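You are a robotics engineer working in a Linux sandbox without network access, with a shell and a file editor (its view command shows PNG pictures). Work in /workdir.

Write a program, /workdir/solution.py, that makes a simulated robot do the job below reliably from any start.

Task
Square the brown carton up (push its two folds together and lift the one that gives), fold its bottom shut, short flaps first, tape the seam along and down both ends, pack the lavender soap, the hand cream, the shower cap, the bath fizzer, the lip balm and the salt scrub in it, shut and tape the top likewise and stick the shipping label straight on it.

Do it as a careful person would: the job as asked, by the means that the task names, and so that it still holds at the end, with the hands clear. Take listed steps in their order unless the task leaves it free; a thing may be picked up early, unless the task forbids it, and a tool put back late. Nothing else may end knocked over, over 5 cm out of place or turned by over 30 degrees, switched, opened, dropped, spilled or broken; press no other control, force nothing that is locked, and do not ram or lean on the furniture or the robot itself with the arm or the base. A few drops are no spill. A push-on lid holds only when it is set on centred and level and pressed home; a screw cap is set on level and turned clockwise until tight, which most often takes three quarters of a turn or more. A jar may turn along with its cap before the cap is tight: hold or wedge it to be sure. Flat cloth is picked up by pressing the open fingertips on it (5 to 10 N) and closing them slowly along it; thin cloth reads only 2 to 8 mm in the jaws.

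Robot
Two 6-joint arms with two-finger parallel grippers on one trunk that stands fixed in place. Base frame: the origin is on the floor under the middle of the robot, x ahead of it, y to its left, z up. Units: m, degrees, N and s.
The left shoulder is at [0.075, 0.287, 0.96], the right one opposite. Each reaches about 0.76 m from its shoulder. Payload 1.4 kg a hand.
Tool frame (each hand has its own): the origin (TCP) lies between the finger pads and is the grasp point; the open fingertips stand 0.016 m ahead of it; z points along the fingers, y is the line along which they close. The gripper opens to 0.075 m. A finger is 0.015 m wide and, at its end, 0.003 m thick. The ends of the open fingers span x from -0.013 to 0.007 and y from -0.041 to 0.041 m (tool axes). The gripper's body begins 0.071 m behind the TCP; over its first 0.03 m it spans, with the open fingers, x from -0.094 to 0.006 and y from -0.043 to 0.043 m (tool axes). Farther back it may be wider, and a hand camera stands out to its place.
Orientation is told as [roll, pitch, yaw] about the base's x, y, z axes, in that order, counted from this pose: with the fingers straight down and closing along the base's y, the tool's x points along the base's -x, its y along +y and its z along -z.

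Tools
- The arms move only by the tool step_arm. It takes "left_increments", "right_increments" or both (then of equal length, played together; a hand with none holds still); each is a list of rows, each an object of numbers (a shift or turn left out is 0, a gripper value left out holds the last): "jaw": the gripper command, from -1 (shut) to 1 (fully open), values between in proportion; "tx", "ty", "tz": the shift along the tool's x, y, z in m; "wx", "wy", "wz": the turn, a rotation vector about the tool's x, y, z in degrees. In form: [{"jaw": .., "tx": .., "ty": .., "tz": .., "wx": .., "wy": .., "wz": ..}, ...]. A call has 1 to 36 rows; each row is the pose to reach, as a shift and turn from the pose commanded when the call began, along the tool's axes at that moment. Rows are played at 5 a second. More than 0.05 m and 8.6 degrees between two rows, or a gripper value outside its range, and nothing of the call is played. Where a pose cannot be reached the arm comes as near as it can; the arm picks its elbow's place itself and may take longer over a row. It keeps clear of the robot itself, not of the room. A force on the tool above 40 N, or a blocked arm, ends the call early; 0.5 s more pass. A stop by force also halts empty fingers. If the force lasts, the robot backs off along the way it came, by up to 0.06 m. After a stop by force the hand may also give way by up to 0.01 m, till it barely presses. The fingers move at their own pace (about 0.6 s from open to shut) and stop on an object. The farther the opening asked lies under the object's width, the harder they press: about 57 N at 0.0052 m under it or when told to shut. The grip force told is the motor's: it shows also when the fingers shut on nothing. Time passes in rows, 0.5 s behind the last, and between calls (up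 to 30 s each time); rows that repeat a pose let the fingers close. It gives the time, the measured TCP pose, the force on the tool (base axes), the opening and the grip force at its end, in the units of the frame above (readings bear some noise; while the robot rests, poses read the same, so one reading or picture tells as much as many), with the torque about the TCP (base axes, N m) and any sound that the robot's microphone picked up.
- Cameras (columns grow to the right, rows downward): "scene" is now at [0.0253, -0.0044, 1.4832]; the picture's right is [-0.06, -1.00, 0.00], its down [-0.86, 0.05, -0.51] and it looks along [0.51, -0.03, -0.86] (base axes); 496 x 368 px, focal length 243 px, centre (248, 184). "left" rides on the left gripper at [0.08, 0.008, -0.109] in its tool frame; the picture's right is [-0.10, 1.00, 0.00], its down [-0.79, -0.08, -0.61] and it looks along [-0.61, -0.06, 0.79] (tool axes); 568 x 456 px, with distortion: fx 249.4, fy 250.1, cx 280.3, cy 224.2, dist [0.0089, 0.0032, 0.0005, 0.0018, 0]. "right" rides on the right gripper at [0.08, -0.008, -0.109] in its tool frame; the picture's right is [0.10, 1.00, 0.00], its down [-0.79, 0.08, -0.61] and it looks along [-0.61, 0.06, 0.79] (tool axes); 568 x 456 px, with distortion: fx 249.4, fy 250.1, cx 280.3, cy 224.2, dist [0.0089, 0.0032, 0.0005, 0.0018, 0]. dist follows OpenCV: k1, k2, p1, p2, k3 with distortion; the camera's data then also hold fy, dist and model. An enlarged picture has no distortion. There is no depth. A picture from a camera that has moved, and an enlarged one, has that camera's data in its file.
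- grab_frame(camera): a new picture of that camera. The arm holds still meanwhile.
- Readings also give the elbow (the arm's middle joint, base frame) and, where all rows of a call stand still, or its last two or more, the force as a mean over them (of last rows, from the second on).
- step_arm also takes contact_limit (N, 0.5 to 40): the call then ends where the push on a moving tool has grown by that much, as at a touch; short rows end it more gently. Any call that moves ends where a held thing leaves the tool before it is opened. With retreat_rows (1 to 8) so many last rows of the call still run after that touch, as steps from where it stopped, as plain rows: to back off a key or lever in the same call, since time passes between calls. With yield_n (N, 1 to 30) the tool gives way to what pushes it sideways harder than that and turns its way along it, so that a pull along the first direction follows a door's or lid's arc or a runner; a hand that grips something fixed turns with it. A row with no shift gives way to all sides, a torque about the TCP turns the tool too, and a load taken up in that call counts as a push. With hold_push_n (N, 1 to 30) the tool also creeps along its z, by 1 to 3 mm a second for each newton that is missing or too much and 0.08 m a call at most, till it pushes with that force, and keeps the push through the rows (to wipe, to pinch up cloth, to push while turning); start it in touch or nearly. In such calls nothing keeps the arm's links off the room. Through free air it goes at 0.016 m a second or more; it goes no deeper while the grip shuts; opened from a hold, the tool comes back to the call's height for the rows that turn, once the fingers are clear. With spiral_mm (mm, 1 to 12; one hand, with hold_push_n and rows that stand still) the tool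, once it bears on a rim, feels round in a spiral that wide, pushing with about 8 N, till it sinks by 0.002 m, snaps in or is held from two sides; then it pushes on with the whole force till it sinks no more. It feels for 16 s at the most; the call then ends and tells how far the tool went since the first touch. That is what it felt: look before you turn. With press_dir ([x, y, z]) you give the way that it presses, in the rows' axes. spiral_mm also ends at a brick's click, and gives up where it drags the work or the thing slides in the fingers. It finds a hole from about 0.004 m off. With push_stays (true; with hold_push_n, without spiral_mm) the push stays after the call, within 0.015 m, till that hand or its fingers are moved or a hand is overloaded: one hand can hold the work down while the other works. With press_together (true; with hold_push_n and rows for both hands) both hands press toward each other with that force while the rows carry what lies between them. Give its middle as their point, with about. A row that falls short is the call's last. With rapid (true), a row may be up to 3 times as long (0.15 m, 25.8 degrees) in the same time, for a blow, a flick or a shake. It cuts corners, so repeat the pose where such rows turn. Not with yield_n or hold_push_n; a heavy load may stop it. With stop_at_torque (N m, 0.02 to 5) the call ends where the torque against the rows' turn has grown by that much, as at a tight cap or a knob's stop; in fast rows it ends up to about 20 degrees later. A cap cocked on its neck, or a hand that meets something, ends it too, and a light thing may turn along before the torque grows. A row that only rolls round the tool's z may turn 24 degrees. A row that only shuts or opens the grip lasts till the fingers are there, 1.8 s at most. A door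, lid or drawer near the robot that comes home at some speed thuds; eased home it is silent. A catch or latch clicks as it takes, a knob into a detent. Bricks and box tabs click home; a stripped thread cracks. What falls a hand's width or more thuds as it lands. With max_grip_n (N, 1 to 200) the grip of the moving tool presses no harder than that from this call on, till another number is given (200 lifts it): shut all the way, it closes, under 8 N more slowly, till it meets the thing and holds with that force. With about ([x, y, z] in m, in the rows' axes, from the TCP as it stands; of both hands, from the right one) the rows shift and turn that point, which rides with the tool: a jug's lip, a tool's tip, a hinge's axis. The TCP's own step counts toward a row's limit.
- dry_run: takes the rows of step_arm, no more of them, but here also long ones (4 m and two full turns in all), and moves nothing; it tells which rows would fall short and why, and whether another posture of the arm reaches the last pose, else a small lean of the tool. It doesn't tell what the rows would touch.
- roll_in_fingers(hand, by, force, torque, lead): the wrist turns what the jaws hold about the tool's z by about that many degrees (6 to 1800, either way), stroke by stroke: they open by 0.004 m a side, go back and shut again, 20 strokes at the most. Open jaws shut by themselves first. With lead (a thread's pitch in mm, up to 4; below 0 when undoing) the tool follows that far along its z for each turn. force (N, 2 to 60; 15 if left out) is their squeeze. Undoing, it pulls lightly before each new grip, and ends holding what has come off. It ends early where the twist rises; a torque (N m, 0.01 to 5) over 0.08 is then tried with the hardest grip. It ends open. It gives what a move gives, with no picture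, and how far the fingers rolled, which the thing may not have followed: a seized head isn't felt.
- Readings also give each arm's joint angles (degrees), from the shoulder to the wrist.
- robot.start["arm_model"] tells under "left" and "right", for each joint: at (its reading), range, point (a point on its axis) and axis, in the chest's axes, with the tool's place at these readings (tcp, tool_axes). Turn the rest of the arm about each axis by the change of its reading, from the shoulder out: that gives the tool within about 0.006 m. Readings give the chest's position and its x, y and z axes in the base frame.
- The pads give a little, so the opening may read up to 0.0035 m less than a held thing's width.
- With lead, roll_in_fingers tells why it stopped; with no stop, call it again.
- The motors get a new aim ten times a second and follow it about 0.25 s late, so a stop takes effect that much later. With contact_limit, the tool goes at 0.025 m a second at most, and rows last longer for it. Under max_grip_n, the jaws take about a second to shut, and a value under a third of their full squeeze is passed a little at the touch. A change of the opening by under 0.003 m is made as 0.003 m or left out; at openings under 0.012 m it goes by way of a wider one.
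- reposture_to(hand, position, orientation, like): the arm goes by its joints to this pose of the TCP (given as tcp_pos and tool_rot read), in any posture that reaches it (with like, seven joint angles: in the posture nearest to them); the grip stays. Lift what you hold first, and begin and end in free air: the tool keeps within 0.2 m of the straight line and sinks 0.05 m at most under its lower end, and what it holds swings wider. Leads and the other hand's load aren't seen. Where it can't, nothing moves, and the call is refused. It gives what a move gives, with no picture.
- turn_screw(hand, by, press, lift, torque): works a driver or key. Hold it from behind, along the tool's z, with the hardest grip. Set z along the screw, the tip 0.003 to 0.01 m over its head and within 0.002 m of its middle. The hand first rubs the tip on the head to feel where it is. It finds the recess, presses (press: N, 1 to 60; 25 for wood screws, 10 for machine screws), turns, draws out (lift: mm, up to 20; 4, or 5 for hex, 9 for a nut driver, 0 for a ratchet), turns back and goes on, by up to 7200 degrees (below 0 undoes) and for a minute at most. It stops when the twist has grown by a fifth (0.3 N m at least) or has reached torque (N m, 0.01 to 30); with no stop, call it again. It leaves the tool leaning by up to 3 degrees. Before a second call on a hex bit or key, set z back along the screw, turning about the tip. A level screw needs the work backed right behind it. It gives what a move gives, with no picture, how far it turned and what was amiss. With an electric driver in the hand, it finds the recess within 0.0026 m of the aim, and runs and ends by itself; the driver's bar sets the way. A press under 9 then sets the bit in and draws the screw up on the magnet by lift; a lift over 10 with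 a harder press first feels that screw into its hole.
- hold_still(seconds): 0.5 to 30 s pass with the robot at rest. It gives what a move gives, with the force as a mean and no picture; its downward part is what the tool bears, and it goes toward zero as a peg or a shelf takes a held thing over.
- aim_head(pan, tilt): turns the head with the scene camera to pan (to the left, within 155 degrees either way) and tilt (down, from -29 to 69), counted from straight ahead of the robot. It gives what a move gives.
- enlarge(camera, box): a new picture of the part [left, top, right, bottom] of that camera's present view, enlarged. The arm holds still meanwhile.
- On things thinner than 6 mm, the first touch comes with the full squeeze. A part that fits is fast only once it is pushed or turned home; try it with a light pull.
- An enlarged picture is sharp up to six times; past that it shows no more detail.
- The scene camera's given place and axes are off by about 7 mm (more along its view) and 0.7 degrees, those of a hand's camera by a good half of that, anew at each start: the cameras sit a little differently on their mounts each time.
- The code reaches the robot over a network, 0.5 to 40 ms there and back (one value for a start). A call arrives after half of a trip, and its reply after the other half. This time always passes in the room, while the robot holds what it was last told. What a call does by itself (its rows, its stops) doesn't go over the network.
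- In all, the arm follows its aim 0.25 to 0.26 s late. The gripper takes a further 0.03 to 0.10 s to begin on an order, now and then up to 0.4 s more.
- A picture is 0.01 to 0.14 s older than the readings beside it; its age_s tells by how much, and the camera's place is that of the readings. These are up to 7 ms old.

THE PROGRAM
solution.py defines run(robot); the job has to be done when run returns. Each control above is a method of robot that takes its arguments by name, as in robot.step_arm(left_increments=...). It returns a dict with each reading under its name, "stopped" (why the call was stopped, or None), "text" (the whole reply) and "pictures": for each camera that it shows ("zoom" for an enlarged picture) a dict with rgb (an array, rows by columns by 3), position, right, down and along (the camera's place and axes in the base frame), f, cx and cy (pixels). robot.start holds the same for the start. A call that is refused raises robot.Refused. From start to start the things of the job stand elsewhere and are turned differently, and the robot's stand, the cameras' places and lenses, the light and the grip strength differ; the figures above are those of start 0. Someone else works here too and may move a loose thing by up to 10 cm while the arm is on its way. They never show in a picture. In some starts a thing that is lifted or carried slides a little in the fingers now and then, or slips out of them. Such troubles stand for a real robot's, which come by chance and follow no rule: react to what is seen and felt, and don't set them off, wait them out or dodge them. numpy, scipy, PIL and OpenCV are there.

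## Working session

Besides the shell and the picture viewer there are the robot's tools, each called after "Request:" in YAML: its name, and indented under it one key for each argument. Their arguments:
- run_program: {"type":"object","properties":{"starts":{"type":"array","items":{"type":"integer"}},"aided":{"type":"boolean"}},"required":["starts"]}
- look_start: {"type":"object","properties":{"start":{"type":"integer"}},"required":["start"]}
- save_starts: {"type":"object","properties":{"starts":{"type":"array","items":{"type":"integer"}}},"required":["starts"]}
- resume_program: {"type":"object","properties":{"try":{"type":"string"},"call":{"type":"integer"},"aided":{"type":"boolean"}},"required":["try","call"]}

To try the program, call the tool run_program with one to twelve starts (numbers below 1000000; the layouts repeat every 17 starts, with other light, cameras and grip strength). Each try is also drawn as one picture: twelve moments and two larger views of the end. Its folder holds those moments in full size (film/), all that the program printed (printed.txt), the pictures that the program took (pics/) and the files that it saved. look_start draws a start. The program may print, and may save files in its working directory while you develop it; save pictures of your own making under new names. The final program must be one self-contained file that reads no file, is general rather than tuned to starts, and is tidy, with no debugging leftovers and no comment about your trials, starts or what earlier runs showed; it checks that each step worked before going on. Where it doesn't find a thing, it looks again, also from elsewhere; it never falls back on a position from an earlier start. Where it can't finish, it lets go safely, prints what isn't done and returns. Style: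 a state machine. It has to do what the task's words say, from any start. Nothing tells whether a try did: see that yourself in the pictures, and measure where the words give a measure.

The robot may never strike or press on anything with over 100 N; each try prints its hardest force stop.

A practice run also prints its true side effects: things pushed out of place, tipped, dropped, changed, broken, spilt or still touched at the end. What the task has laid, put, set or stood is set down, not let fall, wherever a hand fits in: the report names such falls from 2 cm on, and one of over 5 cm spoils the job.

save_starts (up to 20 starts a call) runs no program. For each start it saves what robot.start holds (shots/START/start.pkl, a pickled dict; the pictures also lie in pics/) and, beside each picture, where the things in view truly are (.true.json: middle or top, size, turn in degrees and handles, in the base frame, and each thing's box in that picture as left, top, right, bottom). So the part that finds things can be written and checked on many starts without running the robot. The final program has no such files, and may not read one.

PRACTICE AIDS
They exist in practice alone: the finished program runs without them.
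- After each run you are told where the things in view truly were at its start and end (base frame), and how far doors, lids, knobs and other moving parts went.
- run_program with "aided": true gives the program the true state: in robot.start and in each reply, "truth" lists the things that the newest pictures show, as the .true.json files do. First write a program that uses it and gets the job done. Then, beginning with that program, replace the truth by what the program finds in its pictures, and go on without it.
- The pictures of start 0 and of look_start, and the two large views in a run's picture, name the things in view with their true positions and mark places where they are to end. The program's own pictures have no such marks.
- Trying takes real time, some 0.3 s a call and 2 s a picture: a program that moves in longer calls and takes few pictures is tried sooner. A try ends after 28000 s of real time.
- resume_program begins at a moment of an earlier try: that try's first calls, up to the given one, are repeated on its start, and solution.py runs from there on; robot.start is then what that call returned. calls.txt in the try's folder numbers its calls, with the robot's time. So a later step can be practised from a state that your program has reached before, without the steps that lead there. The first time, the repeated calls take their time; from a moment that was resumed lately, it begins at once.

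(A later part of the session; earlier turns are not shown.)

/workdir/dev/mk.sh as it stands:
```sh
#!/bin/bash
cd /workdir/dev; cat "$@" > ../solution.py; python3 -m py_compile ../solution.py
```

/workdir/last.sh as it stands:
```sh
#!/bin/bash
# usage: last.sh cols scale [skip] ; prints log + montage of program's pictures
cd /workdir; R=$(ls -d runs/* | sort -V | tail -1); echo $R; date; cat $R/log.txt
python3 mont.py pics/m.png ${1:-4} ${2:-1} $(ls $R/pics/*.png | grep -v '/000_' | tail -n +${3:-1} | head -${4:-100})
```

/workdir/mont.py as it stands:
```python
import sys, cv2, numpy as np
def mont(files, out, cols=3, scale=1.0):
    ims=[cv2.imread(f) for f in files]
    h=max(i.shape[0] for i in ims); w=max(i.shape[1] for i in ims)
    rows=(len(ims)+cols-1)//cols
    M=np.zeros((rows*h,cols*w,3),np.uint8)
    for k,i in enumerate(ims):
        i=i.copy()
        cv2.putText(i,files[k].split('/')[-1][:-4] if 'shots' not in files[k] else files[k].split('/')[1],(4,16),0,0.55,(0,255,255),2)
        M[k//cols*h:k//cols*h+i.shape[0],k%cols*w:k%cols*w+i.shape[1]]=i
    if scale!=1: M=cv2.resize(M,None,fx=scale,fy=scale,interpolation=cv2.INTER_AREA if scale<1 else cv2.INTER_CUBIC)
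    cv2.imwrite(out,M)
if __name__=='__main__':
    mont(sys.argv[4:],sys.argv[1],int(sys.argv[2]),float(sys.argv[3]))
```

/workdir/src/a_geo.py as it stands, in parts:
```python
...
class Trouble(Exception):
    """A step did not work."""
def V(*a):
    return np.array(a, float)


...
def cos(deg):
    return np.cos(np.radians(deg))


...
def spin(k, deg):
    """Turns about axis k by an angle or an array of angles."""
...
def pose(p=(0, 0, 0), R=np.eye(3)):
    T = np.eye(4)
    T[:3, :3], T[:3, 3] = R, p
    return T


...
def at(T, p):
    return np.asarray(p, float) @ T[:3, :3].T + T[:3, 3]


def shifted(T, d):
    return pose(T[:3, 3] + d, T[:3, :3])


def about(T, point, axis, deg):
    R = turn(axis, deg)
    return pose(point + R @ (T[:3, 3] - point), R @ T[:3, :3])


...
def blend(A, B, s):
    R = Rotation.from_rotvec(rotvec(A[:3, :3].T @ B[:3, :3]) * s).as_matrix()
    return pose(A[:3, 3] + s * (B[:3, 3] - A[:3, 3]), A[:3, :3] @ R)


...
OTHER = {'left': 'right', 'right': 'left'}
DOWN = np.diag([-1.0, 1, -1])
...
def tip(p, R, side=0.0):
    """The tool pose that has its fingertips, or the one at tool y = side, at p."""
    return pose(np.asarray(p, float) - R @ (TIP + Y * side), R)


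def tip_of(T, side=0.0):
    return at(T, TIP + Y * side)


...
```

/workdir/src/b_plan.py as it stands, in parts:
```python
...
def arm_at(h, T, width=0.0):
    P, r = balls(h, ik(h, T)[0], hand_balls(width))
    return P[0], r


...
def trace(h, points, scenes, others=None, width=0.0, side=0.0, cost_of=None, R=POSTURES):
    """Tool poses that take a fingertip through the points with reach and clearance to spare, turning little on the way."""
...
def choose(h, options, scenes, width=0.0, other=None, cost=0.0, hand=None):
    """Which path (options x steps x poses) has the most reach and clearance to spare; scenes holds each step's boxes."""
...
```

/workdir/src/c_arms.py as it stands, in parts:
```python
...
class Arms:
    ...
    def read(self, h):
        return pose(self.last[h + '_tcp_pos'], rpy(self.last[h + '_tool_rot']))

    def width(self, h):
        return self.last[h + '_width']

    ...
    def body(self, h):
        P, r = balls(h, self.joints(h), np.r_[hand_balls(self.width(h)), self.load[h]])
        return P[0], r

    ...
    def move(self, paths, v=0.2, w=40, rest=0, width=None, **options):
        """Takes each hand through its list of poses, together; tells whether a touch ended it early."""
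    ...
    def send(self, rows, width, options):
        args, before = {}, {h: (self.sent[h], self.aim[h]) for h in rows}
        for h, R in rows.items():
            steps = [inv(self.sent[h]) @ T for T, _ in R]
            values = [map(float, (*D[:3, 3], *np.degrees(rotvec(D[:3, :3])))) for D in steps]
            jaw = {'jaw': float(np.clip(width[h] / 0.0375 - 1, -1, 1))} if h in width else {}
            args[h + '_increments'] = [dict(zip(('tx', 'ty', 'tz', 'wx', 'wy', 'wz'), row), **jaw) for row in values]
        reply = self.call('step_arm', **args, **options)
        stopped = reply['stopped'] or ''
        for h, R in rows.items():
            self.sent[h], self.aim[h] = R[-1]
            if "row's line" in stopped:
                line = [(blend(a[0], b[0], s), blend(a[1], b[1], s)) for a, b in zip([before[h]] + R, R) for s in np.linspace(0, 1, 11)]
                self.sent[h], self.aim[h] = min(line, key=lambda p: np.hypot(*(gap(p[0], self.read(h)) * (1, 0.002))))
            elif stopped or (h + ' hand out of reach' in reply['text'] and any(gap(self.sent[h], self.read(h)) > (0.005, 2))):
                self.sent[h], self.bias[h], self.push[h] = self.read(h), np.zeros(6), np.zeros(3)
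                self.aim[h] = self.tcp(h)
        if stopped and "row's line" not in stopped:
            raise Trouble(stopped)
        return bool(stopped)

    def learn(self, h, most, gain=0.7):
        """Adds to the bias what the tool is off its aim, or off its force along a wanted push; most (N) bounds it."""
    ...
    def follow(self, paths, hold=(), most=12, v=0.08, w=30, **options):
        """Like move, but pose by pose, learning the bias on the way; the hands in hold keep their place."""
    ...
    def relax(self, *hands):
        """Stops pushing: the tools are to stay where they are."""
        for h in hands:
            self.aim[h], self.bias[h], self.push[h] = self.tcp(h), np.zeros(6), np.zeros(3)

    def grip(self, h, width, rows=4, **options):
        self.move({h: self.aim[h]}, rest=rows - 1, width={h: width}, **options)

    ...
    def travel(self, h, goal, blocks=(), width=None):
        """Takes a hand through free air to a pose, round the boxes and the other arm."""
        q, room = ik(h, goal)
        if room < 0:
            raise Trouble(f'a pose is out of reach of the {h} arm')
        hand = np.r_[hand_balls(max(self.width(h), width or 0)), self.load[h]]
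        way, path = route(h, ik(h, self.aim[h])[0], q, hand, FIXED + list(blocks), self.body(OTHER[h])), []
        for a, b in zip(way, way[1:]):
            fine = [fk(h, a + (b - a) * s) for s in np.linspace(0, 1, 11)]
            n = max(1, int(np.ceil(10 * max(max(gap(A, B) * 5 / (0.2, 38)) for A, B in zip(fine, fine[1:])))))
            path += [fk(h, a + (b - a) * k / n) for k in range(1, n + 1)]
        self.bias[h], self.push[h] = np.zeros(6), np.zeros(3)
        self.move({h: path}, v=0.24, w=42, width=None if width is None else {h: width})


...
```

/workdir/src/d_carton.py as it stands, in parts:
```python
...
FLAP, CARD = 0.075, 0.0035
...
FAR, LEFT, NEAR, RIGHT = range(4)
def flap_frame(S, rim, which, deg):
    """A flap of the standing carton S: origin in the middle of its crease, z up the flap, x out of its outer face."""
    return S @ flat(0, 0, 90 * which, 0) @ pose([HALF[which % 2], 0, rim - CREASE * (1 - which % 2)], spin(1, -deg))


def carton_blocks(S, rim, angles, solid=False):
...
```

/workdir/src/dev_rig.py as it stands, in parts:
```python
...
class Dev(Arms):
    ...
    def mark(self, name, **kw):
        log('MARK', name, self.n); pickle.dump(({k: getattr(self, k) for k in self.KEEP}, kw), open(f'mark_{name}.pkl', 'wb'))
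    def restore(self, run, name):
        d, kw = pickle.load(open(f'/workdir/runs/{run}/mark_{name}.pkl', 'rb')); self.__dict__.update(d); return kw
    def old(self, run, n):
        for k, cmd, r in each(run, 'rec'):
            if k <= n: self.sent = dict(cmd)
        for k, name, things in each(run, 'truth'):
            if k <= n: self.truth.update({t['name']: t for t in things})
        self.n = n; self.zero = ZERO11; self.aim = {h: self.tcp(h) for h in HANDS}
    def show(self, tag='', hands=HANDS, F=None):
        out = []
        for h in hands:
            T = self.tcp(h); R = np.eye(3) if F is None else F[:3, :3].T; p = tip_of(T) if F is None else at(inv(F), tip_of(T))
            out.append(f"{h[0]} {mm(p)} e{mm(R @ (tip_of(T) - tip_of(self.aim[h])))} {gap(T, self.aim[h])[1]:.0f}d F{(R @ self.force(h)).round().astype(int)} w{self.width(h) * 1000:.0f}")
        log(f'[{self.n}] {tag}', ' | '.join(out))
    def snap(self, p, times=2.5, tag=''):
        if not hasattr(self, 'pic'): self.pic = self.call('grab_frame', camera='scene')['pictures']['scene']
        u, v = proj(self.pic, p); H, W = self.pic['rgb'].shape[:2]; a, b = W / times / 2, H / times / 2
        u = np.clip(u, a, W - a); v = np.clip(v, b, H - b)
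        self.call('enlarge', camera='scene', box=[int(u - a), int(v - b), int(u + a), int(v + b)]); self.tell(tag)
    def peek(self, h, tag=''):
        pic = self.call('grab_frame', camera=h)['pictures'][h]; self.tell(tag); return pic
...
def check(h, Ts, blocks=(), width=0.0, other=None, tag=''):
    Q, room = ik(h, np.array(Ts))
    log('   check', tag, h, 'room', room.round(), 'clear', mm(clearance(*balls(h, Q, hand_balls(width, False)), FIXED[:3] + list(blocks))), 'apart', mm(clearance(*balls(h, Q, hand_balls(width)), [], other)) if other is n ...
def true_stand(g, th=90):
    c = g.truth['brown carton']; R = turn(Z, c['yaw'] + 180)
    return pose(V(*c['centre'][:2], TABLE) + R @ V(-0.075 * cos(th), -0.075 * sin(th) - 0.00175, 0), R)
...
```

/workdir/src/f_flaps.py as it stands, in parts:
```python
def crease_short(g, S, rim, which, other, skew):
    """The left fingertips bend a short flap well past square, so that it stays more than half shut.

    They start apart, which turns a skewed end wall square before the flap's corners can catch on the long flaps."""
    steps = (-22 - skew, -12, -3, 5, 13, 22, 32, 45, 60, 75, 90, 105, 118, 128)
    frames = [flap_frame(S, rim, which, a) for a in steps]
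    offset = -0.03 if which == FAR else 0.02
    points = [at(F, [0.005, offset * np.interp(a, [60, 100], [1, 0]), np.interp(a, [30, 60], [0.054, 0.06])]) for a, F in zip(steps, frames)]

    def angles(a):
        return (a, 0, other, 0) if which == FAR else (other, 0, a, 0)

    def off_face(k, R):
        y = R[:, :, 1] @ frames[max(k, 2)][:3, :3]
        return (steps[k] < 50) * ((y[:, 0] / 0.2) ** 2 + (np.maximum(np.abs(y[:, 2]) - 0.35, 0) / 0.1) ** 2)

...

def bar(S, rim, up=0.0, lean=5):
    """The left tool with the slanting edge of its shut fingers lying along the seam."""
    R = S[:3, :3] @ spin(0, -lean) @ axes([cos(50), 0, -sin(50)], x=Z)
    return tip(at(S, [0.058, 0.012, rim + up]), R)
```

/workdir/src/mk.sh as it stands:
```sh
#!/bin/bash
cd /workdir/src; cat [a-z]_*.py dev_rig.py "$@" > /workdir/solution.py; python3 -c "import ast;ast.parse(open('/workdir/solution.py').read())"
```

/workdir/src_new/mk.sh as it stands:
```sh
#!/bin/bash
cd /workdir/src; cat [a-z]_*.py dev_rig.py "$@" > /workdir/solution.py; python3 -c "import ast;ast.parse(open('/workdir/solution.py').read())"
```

Request:
resume_program:
  try: "030_start11"
  call: 66
  aided: true

```text
start 11: the program ran to its end; ended at 133 s after 50 calls; force stops 0; side effects: pc carton back bottom is still touched; picture: runs/038_start11/film.png
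truly, at the start (base frame, m): lavender soap middle [0.336, -0.424, 0.758], turned -1.0 degrees; brown carton inside top [0.382, 0.14, 0.818], turned -79.0 degrees; hand cream middle [0.356, -0.34, 0.759], turned -7.0 degrees; shower cap middle [0.342, -0.254, 0.757], turned -1.0 degrees; bath fizzer middle [0.457, -0.262, 0.762], turned -7.0 degrees; lip balm middle [0.459, -0.347, 0.754], turned -4.0 degrees; salt scrub middle [0.441, -0.428, 0.762], turned -4.0 degrees; shipping label middle [0.589, 0.221, 0.815], turned -99.0 degrees; brown carton front bottom flap middle [0.339, 0.132, 0.742], turned to 0.0 degrees (shut 90.0, open 0.0); brown carton back bottom flap middle [0.367, -0.015, 0.751], turned to 0.0 degrees (shut 90.0, open 0.0); brown carton left bottom flap middle [0.336, 0.167, 0.748], turned to 0.0 degrees (shut 90.0, open 0.0); brown carton right bottom flap middle [0.377, -0.049, 0.744], turned to -0.0 degrees (shut 90.0, open 0.0); gift tray middle [0.391, -0.342, 0.745], turned -4.0 degrees; brown carton back wall middle [0.454, 0.001, 0.751], turned to 178.0 degrees (shut 90.0, open 0.0); brown carton left wall middle [0.419, 0.183, 0.748], turned to 2.0 degrees (shut 90.0, open 0.0); brown carton right wall middle [0.461, -0.034, 0.744], turned to 2.0 degrees (shut 90.0, open 0.0)
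truly, at the end (base frame, m): brown carton middle [0.335, 0.083, 0.871], turned -144.0 degrees; brown carton inside top [0.378, 0.019, 0.915], turned -144.0 degrees; hand cream middle [0.356, -0.34, 0.759], turned -7.0 degrees; shower cap middle [0.342, -0.254, 0.757], turned -1.0 degrees; bath fizzer middle [0.457, -0.262, 0.762], turned -7.0 degrees; lip balm middle [0.459, -0.347, 0.754], turned -4.0 degrees; shipping label middle [0.589, 0.221, 0.815], turned -99.0 degrees; brown carton right bottom flap middle [0.316, -0.025, 0.931], turned to 64.6 degrees (shut 90.0, open 0.0); brown carton back bottom flap middle [0.424, -0.042, 0.959], turned to 0.3 degrees (shut 90.0, open 0.0); brown carton right wall middle [0.29, -0.044, 0.866], turned to 91.1 degrees (shut 90.0, open 0.0); brown carton back wall middle [0.427, -0.04, 0.871], turned to 88.9 degrees (shut 90.0, open 0.0); brown carton front bottom flap middle [0.332, 0.082, 0.959], turned to -1.5 degrees (shut 90.0, open 0.0); brown carton left bottom flap middle [0.442, 0.064, 0.935], turned to 66.8 degrees (shut 90.0, open 0.0); brown carton right top flap middle [0.293, -0.042, 0.781], turned to -0.0 degrees (shut 90.0, open 0.0); brown carton back top flap middle [0.43, -0.038, 0.782], turned to -0.1 degrees (shut 90.0, open 0.0); brown carton left wall middle [0.472, 0.086, 0.875], turned to 91.1 degrees (shut 90.0, open 0.0)
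truly, parts that move: brown carton front bottom flap turns from 90 (shut) to 0 (open) degrees: 0 at the start, -1.8 to 0.2 on the way, -1.5 at the end; brown carton back bottom flap turns from 90 (shut) to 0 (open) degrees: 0 at the start, -0.3 to 0.9 on the way, 0.3 at the end; brown carton left bottom flap turns from 90 (shut) to 0 (open) degrees: 0 at the start, 0 to 131.7 on the way, 66.8 at the end; brown carton right bottom flap turns from 90 (shut) to 0 (open) degrees: -0 at the start, -0 to 125 on the way, 64.6 at the end; brown carton back wall turns from 90 (shut) to 0 (open) degrees: 178 at the start, 87.4 to 178 on the way, 88.9 at the end; brown carton left wall turns from 90 (shut) to 0 (open) degrees: 2 at the start, 2 to 92.6 on the way, 91.1 at the end; brown carton right wall turns from 90 (shut) to 0 (open) degrees: 2 at the start, 2 to 92.6 on the way, 91.1 at the end; brown carton back top flap turns from 90 (shut) to 0 (open) degrees: -0 at the start, -1.1 to 0.9 on the way, -0.1 at the end
```

```bash
cd /workdir; ./last.sh 4 0.7 2
```

```text
runs/038_start11
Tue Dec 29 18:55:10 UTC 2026
       [376 101 867]y-145t90 bB=0 bT=-0 bw=106 fB=0 lB=0 lw=74 rB=-0 rT=-0 rw=74
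[[ 0.8192 -0.5736  0.      0.3855]
 [ 0.5736  0.8192  0.      0.014 ]
 [ 0.      0.      1.      0.74  ]
 [ 0.      0.      0.      1.    ]]
   trace left 13.2 22/25 23/10 10/17 6/23 8/25 9/26 11/25 14/20 21/16 27/11 19/14 16/14 24/13 25/5
   check  left room [19. 20.  9.  7.  8.  8.  6.  4.] clear [126 129 116 110 111 111 108 102] apart [18 10  4 22 27 27 24  9]
[71] -3 l [120 -30 224] e[2 0 2] 1d F[ 2 -5  2] w40 | r [-34 -65 232] e[0 0 0] 0d F[-3  0 -4] w3
       [350  90 867]y-145t90 bB=0 bT=0 bw=95 fB=0 lB=6 lT=1 lw=85 rB=-0 rw=85
[74] 13 l [107 -31 220] e[ 4 -1 -2] 1d F[-5  4 -2] w40 | r [-35 -65 232] e[-1  0  0] 0d F[-4  0 -5] w3
       [341  85 866]y-145t90 bB=0 bT=-0 bw=92 fB=0 lB=9 lT=1 lw=88 rB=-0 rw=88
[78] 45 l [ 69 -27 214] e[-4  3  1] 1d F[-1 -3 -1] w40 | r [-37 -64 232] e[-3  1  0] 1d F[ 0  0 -7] w3
       [340  85 867]y-145t90 bB=0 bT=-0 bw=92 fB=0 lB=47 lT=1 lw=88 rB=-0 rw=88
[83] 90 l [ 44 -13 181] e[-6 -6  7] 3d F[ 0 -2 -4] w0 | r [-36 -64 232] e[-2  1  0] 1d F[ 4  0 -1] w3
       [329  79 866]y-144t90 bB=0 bT=-1 bw=88 fB=0 lB=84 lT=1 lw=92 rB=-0 rw=92
[87] 128 l [ 56   5 137] e[-3  5  1] 1d F[ 2 -1 -4] w0 | r [-34 -63 232] e[-1  2  0] 1d F[ 0  0 -6] w3
       [329  82 866]y-144t90 bB=0 bT=-1 bw=88 fB=0 fT=3 lB=132 lT=1 lw=92 rB=-0
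       [335  82 866]y-144t90 bB=1 bT=1 bw=89 fB=0 lB=67 lT=1 lw=91 rB=-0 rw=91
   trace left 28.9 14/11 16/10 17/14 18/14 19/14 21/12 20/19 19/10 19/15 19/11 19/7 24/3 23/-3 25/-2
   check  left room [ 22.  23.  25.  22.  19.  17.   7. -16.] clear [122 130 136 141 144 143 136  50] apart [ 17  10   5   6   9   7   2 -37]
[93] -3 l [-121  -19  224] e[-3  1  2] 1d F[ 2 -2  2] w40 | r [-32 -67 232] e[ 1 -2  0] 1d F[-2  0 -8] w3
       [348  88 866]y-145t90 bB=1 bT=1 bw=93 fB=-2 lB=67 lw=87 rB=9 rT=-0 rw=87
[96] 13 l [-104  -22  225] e[-2 -2  2] 1d F[ 3  1 -1] w40 | r [-28 -66 232] e[ 5 -1  0] 1d F[ 3  1 -1] w3
       [352  91 866]y-146t90 bB=1 bT=1 bw=93 fB=-2 lB=67 lw=87 rB=16 rT=-0 rw=87
   call 100 | left hand out of reach, approached as far as the arm can: row 5 (row 5: the arm would meet the other arm; short by 0.002 m and 7.0 degrees) / the right forearm leant on something, up to 5 N
[100] 45 l [-78 -20 215] e[0 0 0] 0d F[ 2 -4 -1] w40 | r [-21 -65 233] e[13  0  1] 3d F[0 1 0] w3
       [357  95 868]y-145t90 bB=0 bT=1 bw=93 fB=-2 lB=67 lw=87 rB=32 rT=-0 rw=87
   call 102 | the left forearm leant on something, up to 4 N
   call 103 | left hand out of reach, approached as far as the arm can: row 1 (row 1: the arm would meet the other arm; short by 0.002 m and 4.0 degrees)
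[105] 90 l [-41   0 183] e[9 5 9] 3d F[-1 -1 -6] w0 | r [-23 -65 232] e[11  0  0] 2d F[-6  0 -2] w3
       [354  92 866]y-146t90 bB=0 bT=-0 bw=93 fB=-2 fT=2 lB=67 rB=90 rT=-0 rw=87
[109] 128 l [-58   4 137] e[2 4 1] 1d F[-3 -4 -3] w0 | r [-44 -67 233] e[-11  -2   1] 3d F[6 0 3] w3
       [335  77 867]y-144t90 bB=1 bT=-0 bw=93 fB=-2 fT=1 lB=67 rB=125 rT=-0 rw=87
   call 111 | left hand out of reach, approached as far as the arm can: row 9 (row 9: the arm would meet the other arm; short by 0.003 m and 4.0 degrees)
       [335  83 871]y-144t90 bB=0 bT=-0 bw=89 fB=-2 lB=67 lw=91 rB=65 rT=-0 rw=91
MARK two 116
```

```bash
cd /workdir/src; cat >> f_flaps.py <<'E'
def release(g, h):
    """Lets go of a pinched flap and draws the fingers off it."""
    g.relax(h)
    g.grip(h, 0.03)
    g.move({h: g.aim[h] @ pose(-Z * 0.04)}, v=0.08)


def long_path(g, h, S, rim, which, x, others, other_angle):
    steps = (-20, -6, 3, 11, 19, 27, 35, 47, 60, 75, 88)
    along = x if which == RIGHT else -x
    points = [at(flap_frame(S, rim, which, a), [0.005, along, np.interp(a, [35, 75], [0.062, 0.052])]) for a in steps]
    scenes = []
    for a in steps:
        angles = [90, other_angle, 90, other_angle]
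        angles[which] = max(a, -10) + (20 if a < 50 else 5)
        scenes.append(carton_blocks(S, rim, angles))
    return trace(h, points, scenes, others)


E
cat > x2.py <<'E'
def trial(g):
    g.restore('038_start11','two'); rim=0.176; release(g,'right'); g.snap(V(.4,0,.92)); S=true_stand(g,90); C=at(S,Z*rim)
    low=bar(S,rim,-0.012); out=[bar(S,rim,0.02,10),shifted(bar(S,rim,0.07,20),S[:3,1]*0.015),shifted(bar(S,rim,0.12,35),S[:3,1]*0.04)]
    O=[arm_at('left',low)]*7+[arm_at('left',out[-1])]*4
    P=long_path(g,'right',S,rim,RIGHT,0.03,O,0)
    blocks=carton_blocks(S,rim,(65,0,65,0),True)
    g.travel('right',P[0],blocks,width=0)
    check('left',[low]+out,carton_blocks(S,rim,(None,0,None,35)),other=g.body('right'))
    g.travel('left',bar(S,rim,0.05,10),blocks,width=0)
    g.follow({'left':[bar(S,rim,0.03,8),bar(S,rim,0.01),low,low]}); g.show('bar',F=S); g.snap(C); g.peek('right')
    for a,b in ((1,4),(4,7)):
        g.follow({'right':P[a:b]},hold=['left']); g.show(b,F=S); g.snap(C)
    g.relax('left'); g.move({'left':out},v=0.08); g.show('out',F=S); g.snap(C)
    g.follow({'right':P[7:]}); g.show('L1',F=S); g.snap(C)
    g.push['right']=-Z*15; g.follow({'right':[P[-1]]*2}); g.show('L1',F=S); g.snap(C); g.mark('L1',S=S)
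E
./mk.sh x2.py
```

```text
(no output)
```

Request:
resume_program:
  try: "038_start11"
  call: 116
  aided: true

```text
start 11: the program ran to its end; ended at 160 s after 30 calls; force stops 0; side effects: pc carton back bottom is still touched; pc carton front bottom is still touched; picture: runs/039_start11/film.png
truly, at the start (base frame, m): lavender soap middle [0.336, -0.424, 0.758], turned -1.0 degrees; brown carton inside top [0.382, 0.14, 0.818], turned -79.0 degrees; hand cream middle [0.356, -0.34, 0.759], turned -7.0 degrees; shower cap middle [0.342, -0.254, 0.757], turned -1.0 degrees; bath fizzer middle [0.457, -0.262, 0.762], turned -7.0 degrees; lip balm middle [0.459, -0.347, 0.754], turned -4.0 degrees; salt scrub middle [0.441, -0.428, 0.762], turned -4.0 degrees; shipping label middle [0.589, 0.221, 0.815], turned -99.0 degrees; brown carton front bottom flap middle [0.339, 0.132, 0.742], turned to 0.0 degrees (shut 90.0, open 0.0); brown carton back bottom flap middle [0.367, -0.015, 0.751], turned to 0.0 degrees (shut 90.0, open 0.0); brown carton left bottom flap middle [0.336, 0.167, 0.748], turned to 0.0 degrees (shut 90.0, open 0.0); brown carton right bottom flap middle [0.377, -0.049, 0.744], turned to -0.0 degrees (shut 90.0, open 0.0); gift tray middle [0.391, -0.342, 0.745], turned -4.0 degrees; brown carton back wall middle [0.454, 0.001, 0.751], turned to 178.0 degrees (shut 90.0, open 0.0); brown carton left wall middle [0.419, 0.183, 0.748], turned to 2.0 degrees (shut 90.0, open 0.0); brown carton right wall middle [0.461, -0.034, 0.744], turned to 2.0 degrees (shut 90.0, open 0.0)
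truly, at the end (base frame, m): brown carton middle [0.286, 0.15, 0.927], turned -128.0 degrees; lavender soap middle [0.336, -0.424, 0.758], turned -1.0 degrees; brown carton inside top [0.355, 0.095, 0.917], turned -128.0 degrees; hand cream middle [0.356, -0.34, 0.759], turned -7.0 degrees; shower cap middle [0.342, -0.254, 0.757], turned -1.0 degrees; bath fizzer middle [0.457, -0.262, 0.762], turned -7.0 degrees; lip balm middle [0.459, -0.347, 0.754], turned -4.0 degrees; shipping label middle [0.589, 0.221, 0.815], turned -99.0 degrees; brown carton back bottom flap middle [0.428, 0.045, 0.906], turned to 0.3 degrees (shut 90.0, open 0.0); brown carton front bottom flap middle [0.317, 0.125, 1.005], turned to -22.8 degrees (shut 90.0, open 0.0); brown carton right bottom flap middle [0.315, 0.035, 0.927], turned to 74.6 degrees (shut 90.0, open 0.0); brown carton back wall middle [0.386, 0.079, 0.835], turned to 87.6 degrees (shut 90.0, open 0.0); brown carton left bottom flap middle [0.414, 0.151, 0.93], turned to 66.4 degrees (shut 90.0, open 0.0); brown carton right wall middle [0.267, 0.027, 0.881], turned to 92.4 degrees (shut 90.0, open 0.0); brown carton left wall middle [0.406, 0.202, 0.881], turned to 92.4 degrees (shut 90.0, open 0.0); brown carton right top flap middle [0.228, 0.06, 0.813], turned to 2.8 degrees (shut 90.0, open 0.0)
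truly, parts that move: brown carton front bottom flap turns from 90 (shut) to 0 (open) degrees: 0 at the start, -22.8 to 0.2 on the way, -22.8 at the end; brown carton back bottom flap turns from 90 (shut) to 0 (open) degrees: 0 at the start, -33.5 to 0.9 on the way, 0.3 at the end; brown carton left bottom flap turns from 90 (shut) to 0 (open) degrees: 0 at the start, 0 to 131.7 on the way, 66.4 at the end; brown carton right bottom flap turns from 90 (shut) to 0 (open) degrees: -0 at the start, -0 to 128.8 on the way, 74.6 at the end; brown carton back wall turns from 90 (shut) to 0 (open) degrees: 178 at the start, 87 to 178 on the way, 87.6 at the end; brown carton left wall turns from 90 (shut) to 0 (open) degrees: 2 at the start, 2 to 93 on the way, 92.4 at the end; brown carton right wall turns from 90 (shut) to 0 (open) degrees: 2 at the start, 2 to 93 on the way, 92.4 at the end; brown carton back top flap turns from 90 (shut) to 0 (open) degrees: -0 at the start, -4 to 15 on the way, 8.6 at the end
```

```bash
cd /workdir; ./last.sh 4 0.8 3
```

```text
runs/039_start11
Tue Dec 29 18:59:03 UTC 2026
   call 118 | right hand out of reach, approached as far as the arm can: row 1 (row 1: the arm would meet the other arm; short by 0.013 m and 0.0 degrees)
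       [339  89 866]y-144t90 bB=-5 bT=-0 bw=92 fB=-1 lB=67 lw=88 rB=64 rT=-0 rw=88
   trace right 0.5 22/44 24/35 25/37 27/38 28/38 30/32 31/26 34/33 36/19 29/18 31/13
   check  left room [26. 26. 26. 26.] clear [ 3  7 -1 29] apart [ 68  77 123 163]
[126] bar l [ 60  16 169] e[2 4 5] 3d F[  2  -4 -18] w0 | r [ 31 -98 234] e[1 3 2] 3d F[ 1 -2  0] w3
       [352 128 906]y-130t95 bB=-33 bT=13 bw=87 fB=-4 fT=1 lB=66 lw=93 rB=123 rw=93
       [352 128 906]y-130t95 bB=-33 bT=13 bw=87 fB=-4 fT=1 lB=66 lw=93 rB=123 rw=93
[131] 4 l [ 61  23 166] e[ 3 11  2] 3d F[ -2 -13 -15] w0 | r [ 39 -80 238] e[  9 -12   0] 5d F[ 2 12 -6] w4
       [348 134 898]y-128t92 bB=-31 bT=15 bw=87 fB=-4 fT=1 lB=66 lw=93 rB=123 rw=93
[135] 7 l [ 57   8 165] e[-1 -4  1] 2d F[ -1 -13 -18] w0 | r [ 39 -43 242] e[ 9  0 13] 6d F[  0  16 -14] w5
       [305 136 896]y-118t91 bB=-30 bT=-4 bw=87 fB=-4 lB=66 lw=93 rB=128 rT=1 rw=93
[137] out l [ 58  53 293] e[ 0  1 -3] 1d F[1 1 0] w0 | r [  7 -26 221] e[-23  17  -9] 12d F[0 0 0] w3
       [274 162 941]y-130t114 bB=-22 bT=-1 bw=94 fB=-4 lB=66 lT=1 lw=86 rB=75 rw=86
[142] L1 l [ 59  50 295] e[ 1 -2 -1] 1d F[-1  3  0] w0 | r [ 25 -12 197] e[-5 11 14] 5d F[ 0  0 -8] w3
       [277 162 929]y-126t121 bB=-6 bT=9 bw=92 fB=-10 fT=2 lB=66 lw=88 rB=75 rT=2 rw=88
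[145] L1 l [ 59  43 301] e[ 1 -9  5] 4d F[-1  7  0] w0 | r [ 27 -18 184] e[-3  5  1] 3d F[ -3   0 -17] w4
       [286 150 927]y-128t127 bB=0 bT=9 bw=88 fB=-23 lB=66 lT=1 lw=92 rB=75 rT=3 rw=92
MARK L1 146
```

```bash
cd /workdir/src; python3 - <<'E'
s=open('c_arms.py').read()
s=s.replace('''        if stopped and "row's line" not in stopped:
            raise Trouble(stopped)
''','''        if stopped and "row's line" not in stopped:
            raise Trouble(stopped)
        if 'would meet' in reply['text']:
            raise Trouble('an arm is in the way of the other')
''')
open('c_arms.py','w').write(s)
s=open('f_flaps.py').read()
s=s.replace('def crease_short(g, S, rim, which, other, skew):','def crease_short(g, h, S, rim, which, other, skew):').replace('The left fingertips bend',"A hand's fingertips bend")
a=s.index('def bar(')
s=s[:a].replace("'left'","h").replace("'right'","OTHER[h]").replace('offset = -0.03 if which == FAR else 0.02','offset = -0.03 if which == FAR else 0.015')+s[a:]
s+='''def pinch(g, h, S, rim, which, x, blocks):
    """Takes hold of a standing long flap, to keep the carton in place."""
    F = flap_frame(S, rim, which, 0)
    spot = at(F, [CARD / 2, x if which == RIGHT else -x, FLAP - 0.025])
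    turns = [F[:3, :3] @ spin(0, slope) @ spin(2, flip) @ DOWN for slope in range(-50, 51, 10) for flip in (90, -90)]
    options = [[tip(spot + Z * up, R) for up in (0.045, 0)] for R in turns]
    away = [0.3 * (R[:, 2] @ S[:3, 0]) for R in turns]
    above, hold = options[choose(h, options, [[]], 0.04, g.body(OTHER[h]), np.array(away))]
    g.travel(h, above, blocks, width=0.04)
    g.follow({h: [above, hold]})
    g.grip(h, 0)
    if not 0.0015 < g.width(h) < 0.007:
        raise Trouble('the flap is not between the fingers')
    g.relax(h)
    g.push[h] = -3 * Z


'''
open('f_flaps.py','w').write(s)
E
cat > x1.py <<'E'
def trial(g):
    g.old('030_start11',66); g.snap(V(.4,0,.92)); S=true_stand(g,73.7); rim=0.176; C=at(S,Z*rim)
    S=S@pose([-0.075*cos(73.7),-0.003,0]); g.relax('right'); g.push['right']=-3*Z
    crease_short(g,'left',S,rim,FAR,0,15); g.snap(C); S=true_stand(g,90)
    pinch(g,'left',S,rim,LEFT,0.06,carton_blocks(S,rim,(65,0,0,0),True)); release(g,'right'); g.snap(C); S=true_stand(g,90)
    crease_short(g,'right',S,rim,NEAR,62,0); g.snap(C); 
    release(g,'left'); g.snap(C); S=true_stand(g,90); g.mark('two',S=S)
    low=bar(S,rim,-0.012); out=[bar(S,rim,0.02,10),shifted(bar(S,rim,0.07,20),S[:3,1]*0.015),shifted(bar(S,rim,0.12,35),S[:3,1]*0.04)]
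    O=[arm_at('left',low)]*7+[arm_at('left',out[-1])]*4
    P=long_path(g,'right',S,rim,RIGHT,0.03,O,0)
    blocks=carton_blocks(S,rim,(65,0,65,0),True)
    g.travel('right',P[0],blocks,width=0)
    check('left',[low]+out,carton_blocks(S,rim,(None,0,None,35)),other=g.body('right'))
    g.travel('left',bar(S,rim,0.05,10),blocks,width=0)
    g.follow({'left':[bar(S,rim,0.03,8),bar(S,rim,0.01),low,low]}); g.show('bar',F=S); g.snap(C); g.peek('right')
    for a,b in ((1,4),(4,7)):
        g.follow({'right':P[a:b]},hold=['left']); g.show(b,F=S); g.snap(C)
    g.relax('left'); g.move({'left':out},v=0.08); g.show('out',F=S); g.snap(C)
    g.follow({'right':P[7:]}); g.show('L1',F=S); g.snap(C)
    g.push['right']=-Z*15; g.follow({'right':[P[-1]]*2}); g.show('L1',F=S); g.snap(C); g.mark('L1',S=S)
E
./mk.sh x1.py
```

```text
(no output)
```

Request:
resume_program:
  try: "030_start11"
  call: 66
  aided: true

```text
start 11: the program ran to its end; ended at 117 s after 31 calls; force stops 1, the hardest at 62 N; side effects: pc carton back bottom is still touched; pc carton front bottom is still touched; picture: runs/040_start11/film.png
truly, at the start (base frame, m): lavender soap middle [0.336, -0.424, 0.758], turned -1.0 degrees; brown carton inside top [0.382, 0.14, 0.818], turned -79.0 degrees; hand cream middle [0.356, -0.34, 0.759], turned -7.0 degrees; shower cap middle [0.342, -0.254, 0.757], turned -1.0 degrees; bath fizzer middle [0.457, -0.262, 0.762], turned -7.0 degrees; lip balm middle [0.459, -0.347, 0.754], turned -4.0 degrees; salt scrub middle [0.441, -0.428, 0.762], turned -4.0 degrees; shipping label middle [0.589, 0.221, 0.815], turned -99.0 degrees; brown carton front bottom flap middle [0.339, 0.132, 0.742], turned to 0.0 degrees (shut 90.0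, open 0.0); brown carton back bottom flap middle [0.367, -0.015, 0.751], turned to 0.0 degrees (shut 90.0, open 0.0); brown carton left bottom flap middle [0.336, 0.167, 0.748], turned to 0.0 degrees (shut 90.0, open 0.0); brown carton right bottom flap middle [0.377, -0.049, 0.744], turned to -0.0 degrees (shut 90.0, open 0.0); gift tray middle [0.391, -0.342, 0.745], turned -4.0 degrees; brown carton back wall middle [0.454, 0.001, 0.751], turned to 178.0 degrees (shut 90.0, open 0.0); brown carton left wall middle [0.419, 0.183, 0.748], turned to 2.0 degrees (shut 90.0, open 0.0); brown carton right wall middle [0.461, -0.034, 0.744], turned to 2.0 degrees (shut 90.0, open 0.0)
truly, at the end (base frame, m): brown carton middle [0.353, 0.082, 0.866], turned -145.0 degrees; brown carton inside top [0.397, 0.019, 0.911], turned -145.0 degrees; hand cream middle [0.356, -0.34, 0.759], turned -7.0 degrees; shower cap middle [0.342, -0.254, 0.757], turned -1.0 degrees; bath fizzer middle [0.457, -0.262, 0.762], turned -7.0 degrees; lip balm middle [0.459, -0.347, 0.754], turned -4.0 degrees; shipping label middle [0.589, 0.221, 0.815], turned -99.0 degrees; brown carton back bottom flap middle [0.433, -0.048, 0.955], turned to 2.4 degrees (shut 90.0, open 0.0); brown carton front bottom flap middle [0.352, 0.083, 0.955], turned to -2.5 degrees (shut 90.0, open 0.0); brown carton right bottom flap middle [0.302, -0.048, 0.951], turned to -0.0 degrees (shut 90.0, open 0.0); brown carton back wall middle [0.434, -0.049, 0.867], turned to 93.8 degrees (shut 90.0, open 0.0); brown carton left bottom flap middle [0.455, 0.063, 0.929], turned to 65.5 degrees (shut 90.0, open 0.0); brown carton right wall middle [0.302, -0.049, 0.866], turned to 86.2 degrees (shut 90.0, open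 0.0); brown carton left wall middle [0.484, 0.081, 0.867], turned to 86.2 degrees (shut 90.0, open 0.0); brown carton back top flap middle [0.434, -0.049, 0.778], turned to -0.5 degrees (shut 90.0, open 0.0); brown carton right top flap middle [0.302, -0.048, 0.782], turned to -0.0 degrees (shut 90.0, open 0.0)
truly, parts that move: brown carton front bottom flap turns from 90 (shut) to 0 (open) degrees: 0 at the start, -2.5 to 0.2 on the way, -2.5 at the end; brown carton back bottom flap turns from 90 (shut) to 0 (open) degrees: 0 at the start, -1.1 to 2.4 on the way, 2.4 at the end; brown carton left bottom flap turns from 90 (shut) to 0 (open) degrees: 0 at the start, 0 to 129.1 on the way, 65.5 at the end; brown carton right bottom flap turns from 90 (shut) to 0 (open) degrees: -0 at the start, -0 to -0 on the way, -0 at the end; brown carton back wall turns from 90 (shut) to 0 (open) degrees: 178 at the start, 87.4 to 178 on the way, 93.8 at the end; brown carton left wall turns from 90 (shut) to 0 (open) degrees: 2 at the start, 2 to 92.6 on the way, 86.2 at the end; brown carton right wall turns from 90 (shut) to 0 (open) degrees: 2 at the start, 2 to 92.6 on the way, 86.2 at the end; brown carton back top flap turns from 90 (shut) to 0 (open) degrees: -0 at the start, -0.9 to 0.7 on the way, -0.5 at the end
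```

```bash
cd /workdir; ./last.sh 4 0.8 15
```

```text
runs/040_start11
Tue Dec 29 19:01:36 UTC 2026
       [376 101 867]y-145t90 bB=0 bT=-0 bw=106 fB=0 lB=0 lw=74 rB=-0 rT=-0 rw=74
   trace left 13.2 22/25 23/10 10/17 6/23 8/25 9/26 11/25 14/20 21/16 27/11 19/14 16/14 24/13 25/5
   check  left room [19. 20.  9.  7.  8.  8.  6.  4.] clear [126 129 116 110 111 111 108 102] apart [18 10  4 22 27 27 24  9]
[71] -3 l [120 -30 225] e[2 0 3] 1d F[ 1 -4  2] w40 | r [-34 -65 232] e[0 0 0] 0d F[ 1  0 -5] w3
       [350  89 867]y-145t90 bB=0 bT=0 bw=95 fB=0 lB=5 lT=1 lw=85 rB=-0 rw=85
[74] 13 l [107 -30 223] e[4 0 0] 1d F[ 0 -4  2] w40 | r [-34 -65 232] e[0 0 0] 0d F[ 4  0 -4] w3
       [342  85 866]y-145t90 bB=0 bT=-0 bw=92 fB=0 lB=9 lT=1 lw=88 rB=-0 rw=88
[78] 45 l [ 68 -26 212] e[-5  4 -1] 2d F[-2 -5  0] w40 | r [-36 -66 232] e[-2 -1  0] 0d F[8 0 2] w3
       [336  82 867]y-145t90 bB=0 bT=-0 bw=90 fB=0 lB=48 lT=1 lw=90 rB=-0 rw=90
[83] 90 l [ 42 -13 182] e[-8 -6  8] 3d F[ 1 -2 -2] w0 | r [-36 -62 232] e[-2  3  0] 1d F[-2  0 -5] w3
       [328  80 866]y-144t90 bB=-0 bT=-0 bw=88 fB=0 lB=84 lT=1 lw=92 rB=-0 rw=92
[87] 128 l [ 58   2 138] e[-2  2  2] 0d F[ 0  3 -4] w0 | r [-34 -63 232] e[0 2 0] 1d F[ 6 -2  3] w3
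       [340  90 866]y-144t90 bB=-0 bT=-0 bw=93 fB=0 fT=1 lB=129 lT=1 lw=87 rB=-0
       [345  88 867]y-144t90 bB=1 bT=1 bw=93 fB=0 lB=66 lT=1 lw=87 rB=-0 rw=87
   choose left 0 room 22 clear 122 apart 21
   call 97 | stopped in row 3 (left hand): the force on the tool passed its limit at 62 N (the readings are from after the stop); the commanded pose is now the measured one
TROUBLE stopped in row 3 (left hand): the force on the tool passed its limit at 62 N (the readings are from after the stop); the commanded pose is now the measured one
[97]  l [ 398  125 1026] e[0 0 0] 0d F[  3   0 -10] w40 | r [401 -62 972] e[ 6 -4  0] 2d F[2 2 1] w3Traceback (most recent call last):
  File "/workdir/mont.py", line 14, in <module>
    mont(sys.argv[4:],sys.argv[1],int(sys.argv[2]),float(sys.argv[3]))
    ~~~~^^^^^^^^^^^^^^^^^^^^^^^^^^^^^^^^^^^^^^^^^^^^^^^^^^^^^^^^^^^^^^
  File "/workdir/mont.py", line 4, in mont
    h=max(i.shape[0] for i in ims); w=max(i.shape[1] for i in ims)
ValueError: max() iterable argument is empty
```

```bash
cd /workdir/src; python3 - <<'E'
s=open('f_flaps.py').read()
s=s.replace("choose(h, options, [[]], 0.04,","choose(h, options, [blocks], 0.04,").replace("g.follow({h: [above, hold]})","g.follow({h: [above, hold]}, v=0.05)")
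open('f_flaps.py','w').write(s)
E
./mk.sh x1.py
```

```text
(no output)
```

Request:
resume_program:
  try: "030_start11"
  call: 66
  aided: true

```text
start 11: the program ran to its end; ended at 127 s after 48 calls; force stops 1, the hardest at 43 N; side effects: pc carton front bottom is still touched; pc carton right bottom is still touched; picture: runs/041_start11/film.png
truly, at the start (base frame, m): lavender soap middle [0.336, -0.424, 0.758], turned -1.0 degrees; brown carton inside top [0.382, 0.14, 0.818], turned -79.0 degrees; hand cream middle [0.356, -0.34, 0.759], turned -7.0 degrees; shower cap middle [0.342, -0.254, 0.757], turned -1.0 degrees; bath fizzer middle [0.457, -0.262, 0.762], turned -7.0 degrees; lip balm middle [0.459, -0.347, 0.754], turned -4.0 degrees; salt scrub middle [0.441, -0.428, 0.762], turned -4.0 degrees; shipping label middle [0.589, 0.221, 0.815], turned -99.0 degrees; brown carton front bottom flap middle [0.339, 0.132, 0.742], turned to 0.0 degrees (shut 90.0, open 0.0); brown carton back bottom flap middle [0.367, -0.015, 0.751], turned to 0.0 degrees (shut 90.0, open 0.0); brown carton left bottom flap middle [0.336, 0.167, 0.748], turned to 0.0 degrees (shut 90.0, open 0.0); brown carton right bottom flap middle [0.377, -0.049, 0.744], turned to -0.0 degrees (shut 90.0, open 0.0); gift tray middle [0.391, -0.342, 0.745], turned -4.0 degrees; brown carton back wall middle [0.454, 0.001, 0.751], turned to 178.0 degrees (shut 90.0, open 0.0); brown carton left wall middle [0.419, 0.183, 0.748], turned to 2.0 degrees (shut 90.0, open 0.0); brown carton right wall middle [0.461, -0.034, 0.744], turned to 2.0 degrees (shut 90.0, open 0.0)
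truly, at the end (base frame, m): brown carton middle [0.372, 0.099, 0.87], turned -143.0 degrees; lavender soap middle [0.336, -0.424, 0.758], turned -1.0 degrees; brown carton inside top [0.416, 0.036, 0.914], turned -143.0 degrees; hand cream middle [0.356, -0.34, 0.759], turned -7.0 degrees; shower cap middle [0.342, -0.254, 0.757], turned -1.0 degrees; bath fizzer middle [0.457, -0.262, 0.762], turned -7.0 degrees; lip balm middle [0.459, -0.347, 0.754], turned -4.0 degrees; shipping label middle [0.589, 0.221, 0.815], turned -99.0 degrees; brown carton right bottom flap middle [0.343, -0.016, 0.95], turned to 17.1 degrees (shut 90.0, open 0.0); brown carton front bottom flap middle [0.369, 0.097, 0.959], turned to -0.3 degrees (shut 90.0, open 0.0); brown carton right wall middle [0.337, -0.022, 0.866], turned to 98.9 degrees (shut 90.0, open 0.0); brown carton left bottom flap middle [0.492, 0.087, 0.94], turned to 57.3 degrees (shut 90.0, open 0.0); brown carton right top flap middle [0.339, -0.02, 0.781], turned to -0.0 degrees (shut 90.0, open 0.0); brown carton left wall middle [0.516, 0.112, 0.874], turned to 98.9 degrees (shut 90.0, open 0.0); brown carton back bottom flap middle [0.483, -0.017, 0.958], turned to -10.5 degrees (shut 90.0, open 0.0); brown carton back wall middle [0.481, -0.009, 0.87], turned to 81.1 degrees (shut 90.0, open 0.0)
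truly, parts that move: brown carton front bottom flap turns from 90 (shut) to 0 (open) degrees: 0 at the start, -1.7 to 0.6 on the way, -0.3 at the end; brown carton back bottom flap turns from 90 (shut) to 0 (open) degrees: 0 at the start, -25.1 to 1 on the way, -10.5 at the end; brown carton left bottom flap turns from 90 (shut) to 0 (open) degrees: 0 at the start, 0 to 132.1 on the way, 57.3 at the end; brown carton right bottom flap turns from 90 (shut) to 0 (open) degrees: -0 at the start, -0 to 19.5 on the way, 17.1 at the end; brown carton back wall turns from 90 (shut) to 0 (open) degrees: 178 at the start, 78.1 to 178 on the way, 81.1 at the end; brown carton left wall turns from 90 (shut) to 0 (open) degrees: 2 at the start, 2 to 101.9 on the way, 98.9 at the end; brown carton right wall turns from 90 (shut) to 0 (open) degrees: 2 at the start, 2 to 101.9 on the way, 98.9 at the end; brown carton back top flap turns from 90 (shut) to 0 (open) degrees: -0 at the start, -1.1 to 2.9 on the way, 2.2 at the end
```

```bash
cd /workdir; ./last.sh 4 0.8 15 | tail -n +17
```

```text
   choose left 7 room 5 clear 18 apart 7
   call 96 | right hand out of reach, approached as far as the arm can: row 3 (row 3: joint 4 at its end (1 is at the shoulder); short by 0.006 m and 0.0 degrees)
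       [345  85 866]y-145t90 bB=-6 bw=92 fB=0 fT=0 lB=67 lT=1 lw=88 rB=-0 rw=88
   trace right 1.4 46/27 46/20 46/21 46/25 46/28 46/26 47/23 48/21 50/18 51/18 52/17 55/14 59/9 46/8
   check  right room [47. 46. 46. 46. 46. 46. 46. 46.] clear [118 123 126 128 130 130 129 128] apart [52 50 48 49 48 47 45 43]
[100] -3 l [ 61  82 227] e[0 1 0] 0d F[-1  2 -4] w3 | r [-123  -15  221] e[-5  0 -1] 1d F[ 3 -1  2] w40
       [345  85 867]y-145t90 bB=-6 bw=88 fB=1 fT=0 lB=67 lw=92 rB=3 rT=-0 rw=92
[103] 13 l [ 61  81 227] e[1 1 0] 0d F[ 0 -1 -3] w3 | r [-108  -15  220] e[-5  0 -3] 1d F[5 1 2] w40
       [345  85 867]y-145t90 bB=-9 bw=84 fB=0 fT=0 lB=67 lw=96 rB=11 rT=-0 rw=96
[107] 45 l [ 72  80 227] e[12  0  0] 3d F[-9  0 -3] w3 | r [-96 -18 206] e[-23  -3  -7] 6d F[13  2 -2] w39
       [356  90 866]y-144t90 bB=-13 bw=83 fB=0 fT=0 lB=67 lw=97 rB=18 rT=-0 rw=97
[112] 90 l [ 83  83 231] e[23  2  4] 6d F[-19 -10   5] w3 | r [-89  -9 174] e[-39  -6   0] 8d F[ 27   9 -24] w0
       [363  98 869]y-144t90 bB=-25 bw=78 fB=-2 fT=0 lB=67 lw=102 rB=20 rT=-0 rw=102
   call 114 | stopped in row 2 (right hand): the force on the tool passed its limit at 43 N (the readings are from after the stop); the commanded pose is now the measured one
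TROUBLE stopped in row 2 (right hand): the force on the tool passed its limit at 43 N (the readings are from after the stop); the commanded pose is now the measured one
[114]  l [414 136 972] e[0 0 0] 0d F[-4 -2 -1] w3 | r [314 -39 909] e[0 0 0] 0d F[ 3  5 -3] w0Traceback (most recent call last):
  File "/workdir/mont.py", line 14, in <module>
    mont(sys.argv[4:],sys.argv[1],int(sys.argv[2]),float(sys.argv[3]))
    ~~~~^^^^^^^^^^^^^^^^^^^^^^^^^^^^^^^^^^^^^^^^^^^^^^^^^^^^^^^^^^^^^^
  File "/workdir/mont.py", line 4, in mont
    h=max(i.shape[0] for i in ims); w=max(i.shape[1] for i in ims)
ValueError: max() iterable argument is empty
```

```bash
cd /workdir/src; python3 - <<'E'
s=open('f_flaps.py').read()
s=s.replace("    offset = -0.03 if which == FAR else 0.015\n","").replace("offset * np.interp(a, [60, 100], [1, 0])","np.interp(a, [60, 100], [-0.036, 0])")
a=s.index('def release('); b=s.index('def long_path(')
s=s[:a]+'''def release(g, h):
    """Lets go of a pinched flap and draws the fingers off it."""
    g.relax(h)
    g.grip(h, 0.035)
    T = g.aim[h]
    ends = [shifted(about(T, tip_of(T), T[:3, 1], deg), Z * 0.04) for deg in range(-30, 31, 5)]
    best = choose(h, [[blend(T, E, 0.5), E] for E in ends], [[]], 0.035, g.body(OTHER[h]), np.abs(np.linspace(-0.3, 0.3, 13)))
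    g.move({h: ends[best]}, v=0.08)


'''+s[b:]
s=s.replace("def pinch(g, h, S, rim, which, x, blocks):","def pinch(g, h, S, rim, which, places, blocks):")
s=s.replace("    spot = at(F, [CARD / 2, x if which == RIGHT else -x, FLAP - 0.025])\n","    spots = [at(F, [CARD / 2, x if which == RIGHT else -x, FLAP - 0.025]) for x in places]\n")
s=s.replace("for up in (0.045, 0)] for R in turns]\n    away = [0.3 * (R[:, 2] @ S[:3, 0]) for R in turns]\n","for up in (0.04, 0)] for R in turns for spot in spots]\n").replace(", np.array(away))]",")]")
open('f_flaps.py','w').write(s)
E
sed -i 's/LEFT,0.06,/LEFT,(0.02,0.04,0.06,0.08),/' x1.py; ./mk.sh x1.py
```

```text
(no output)
```

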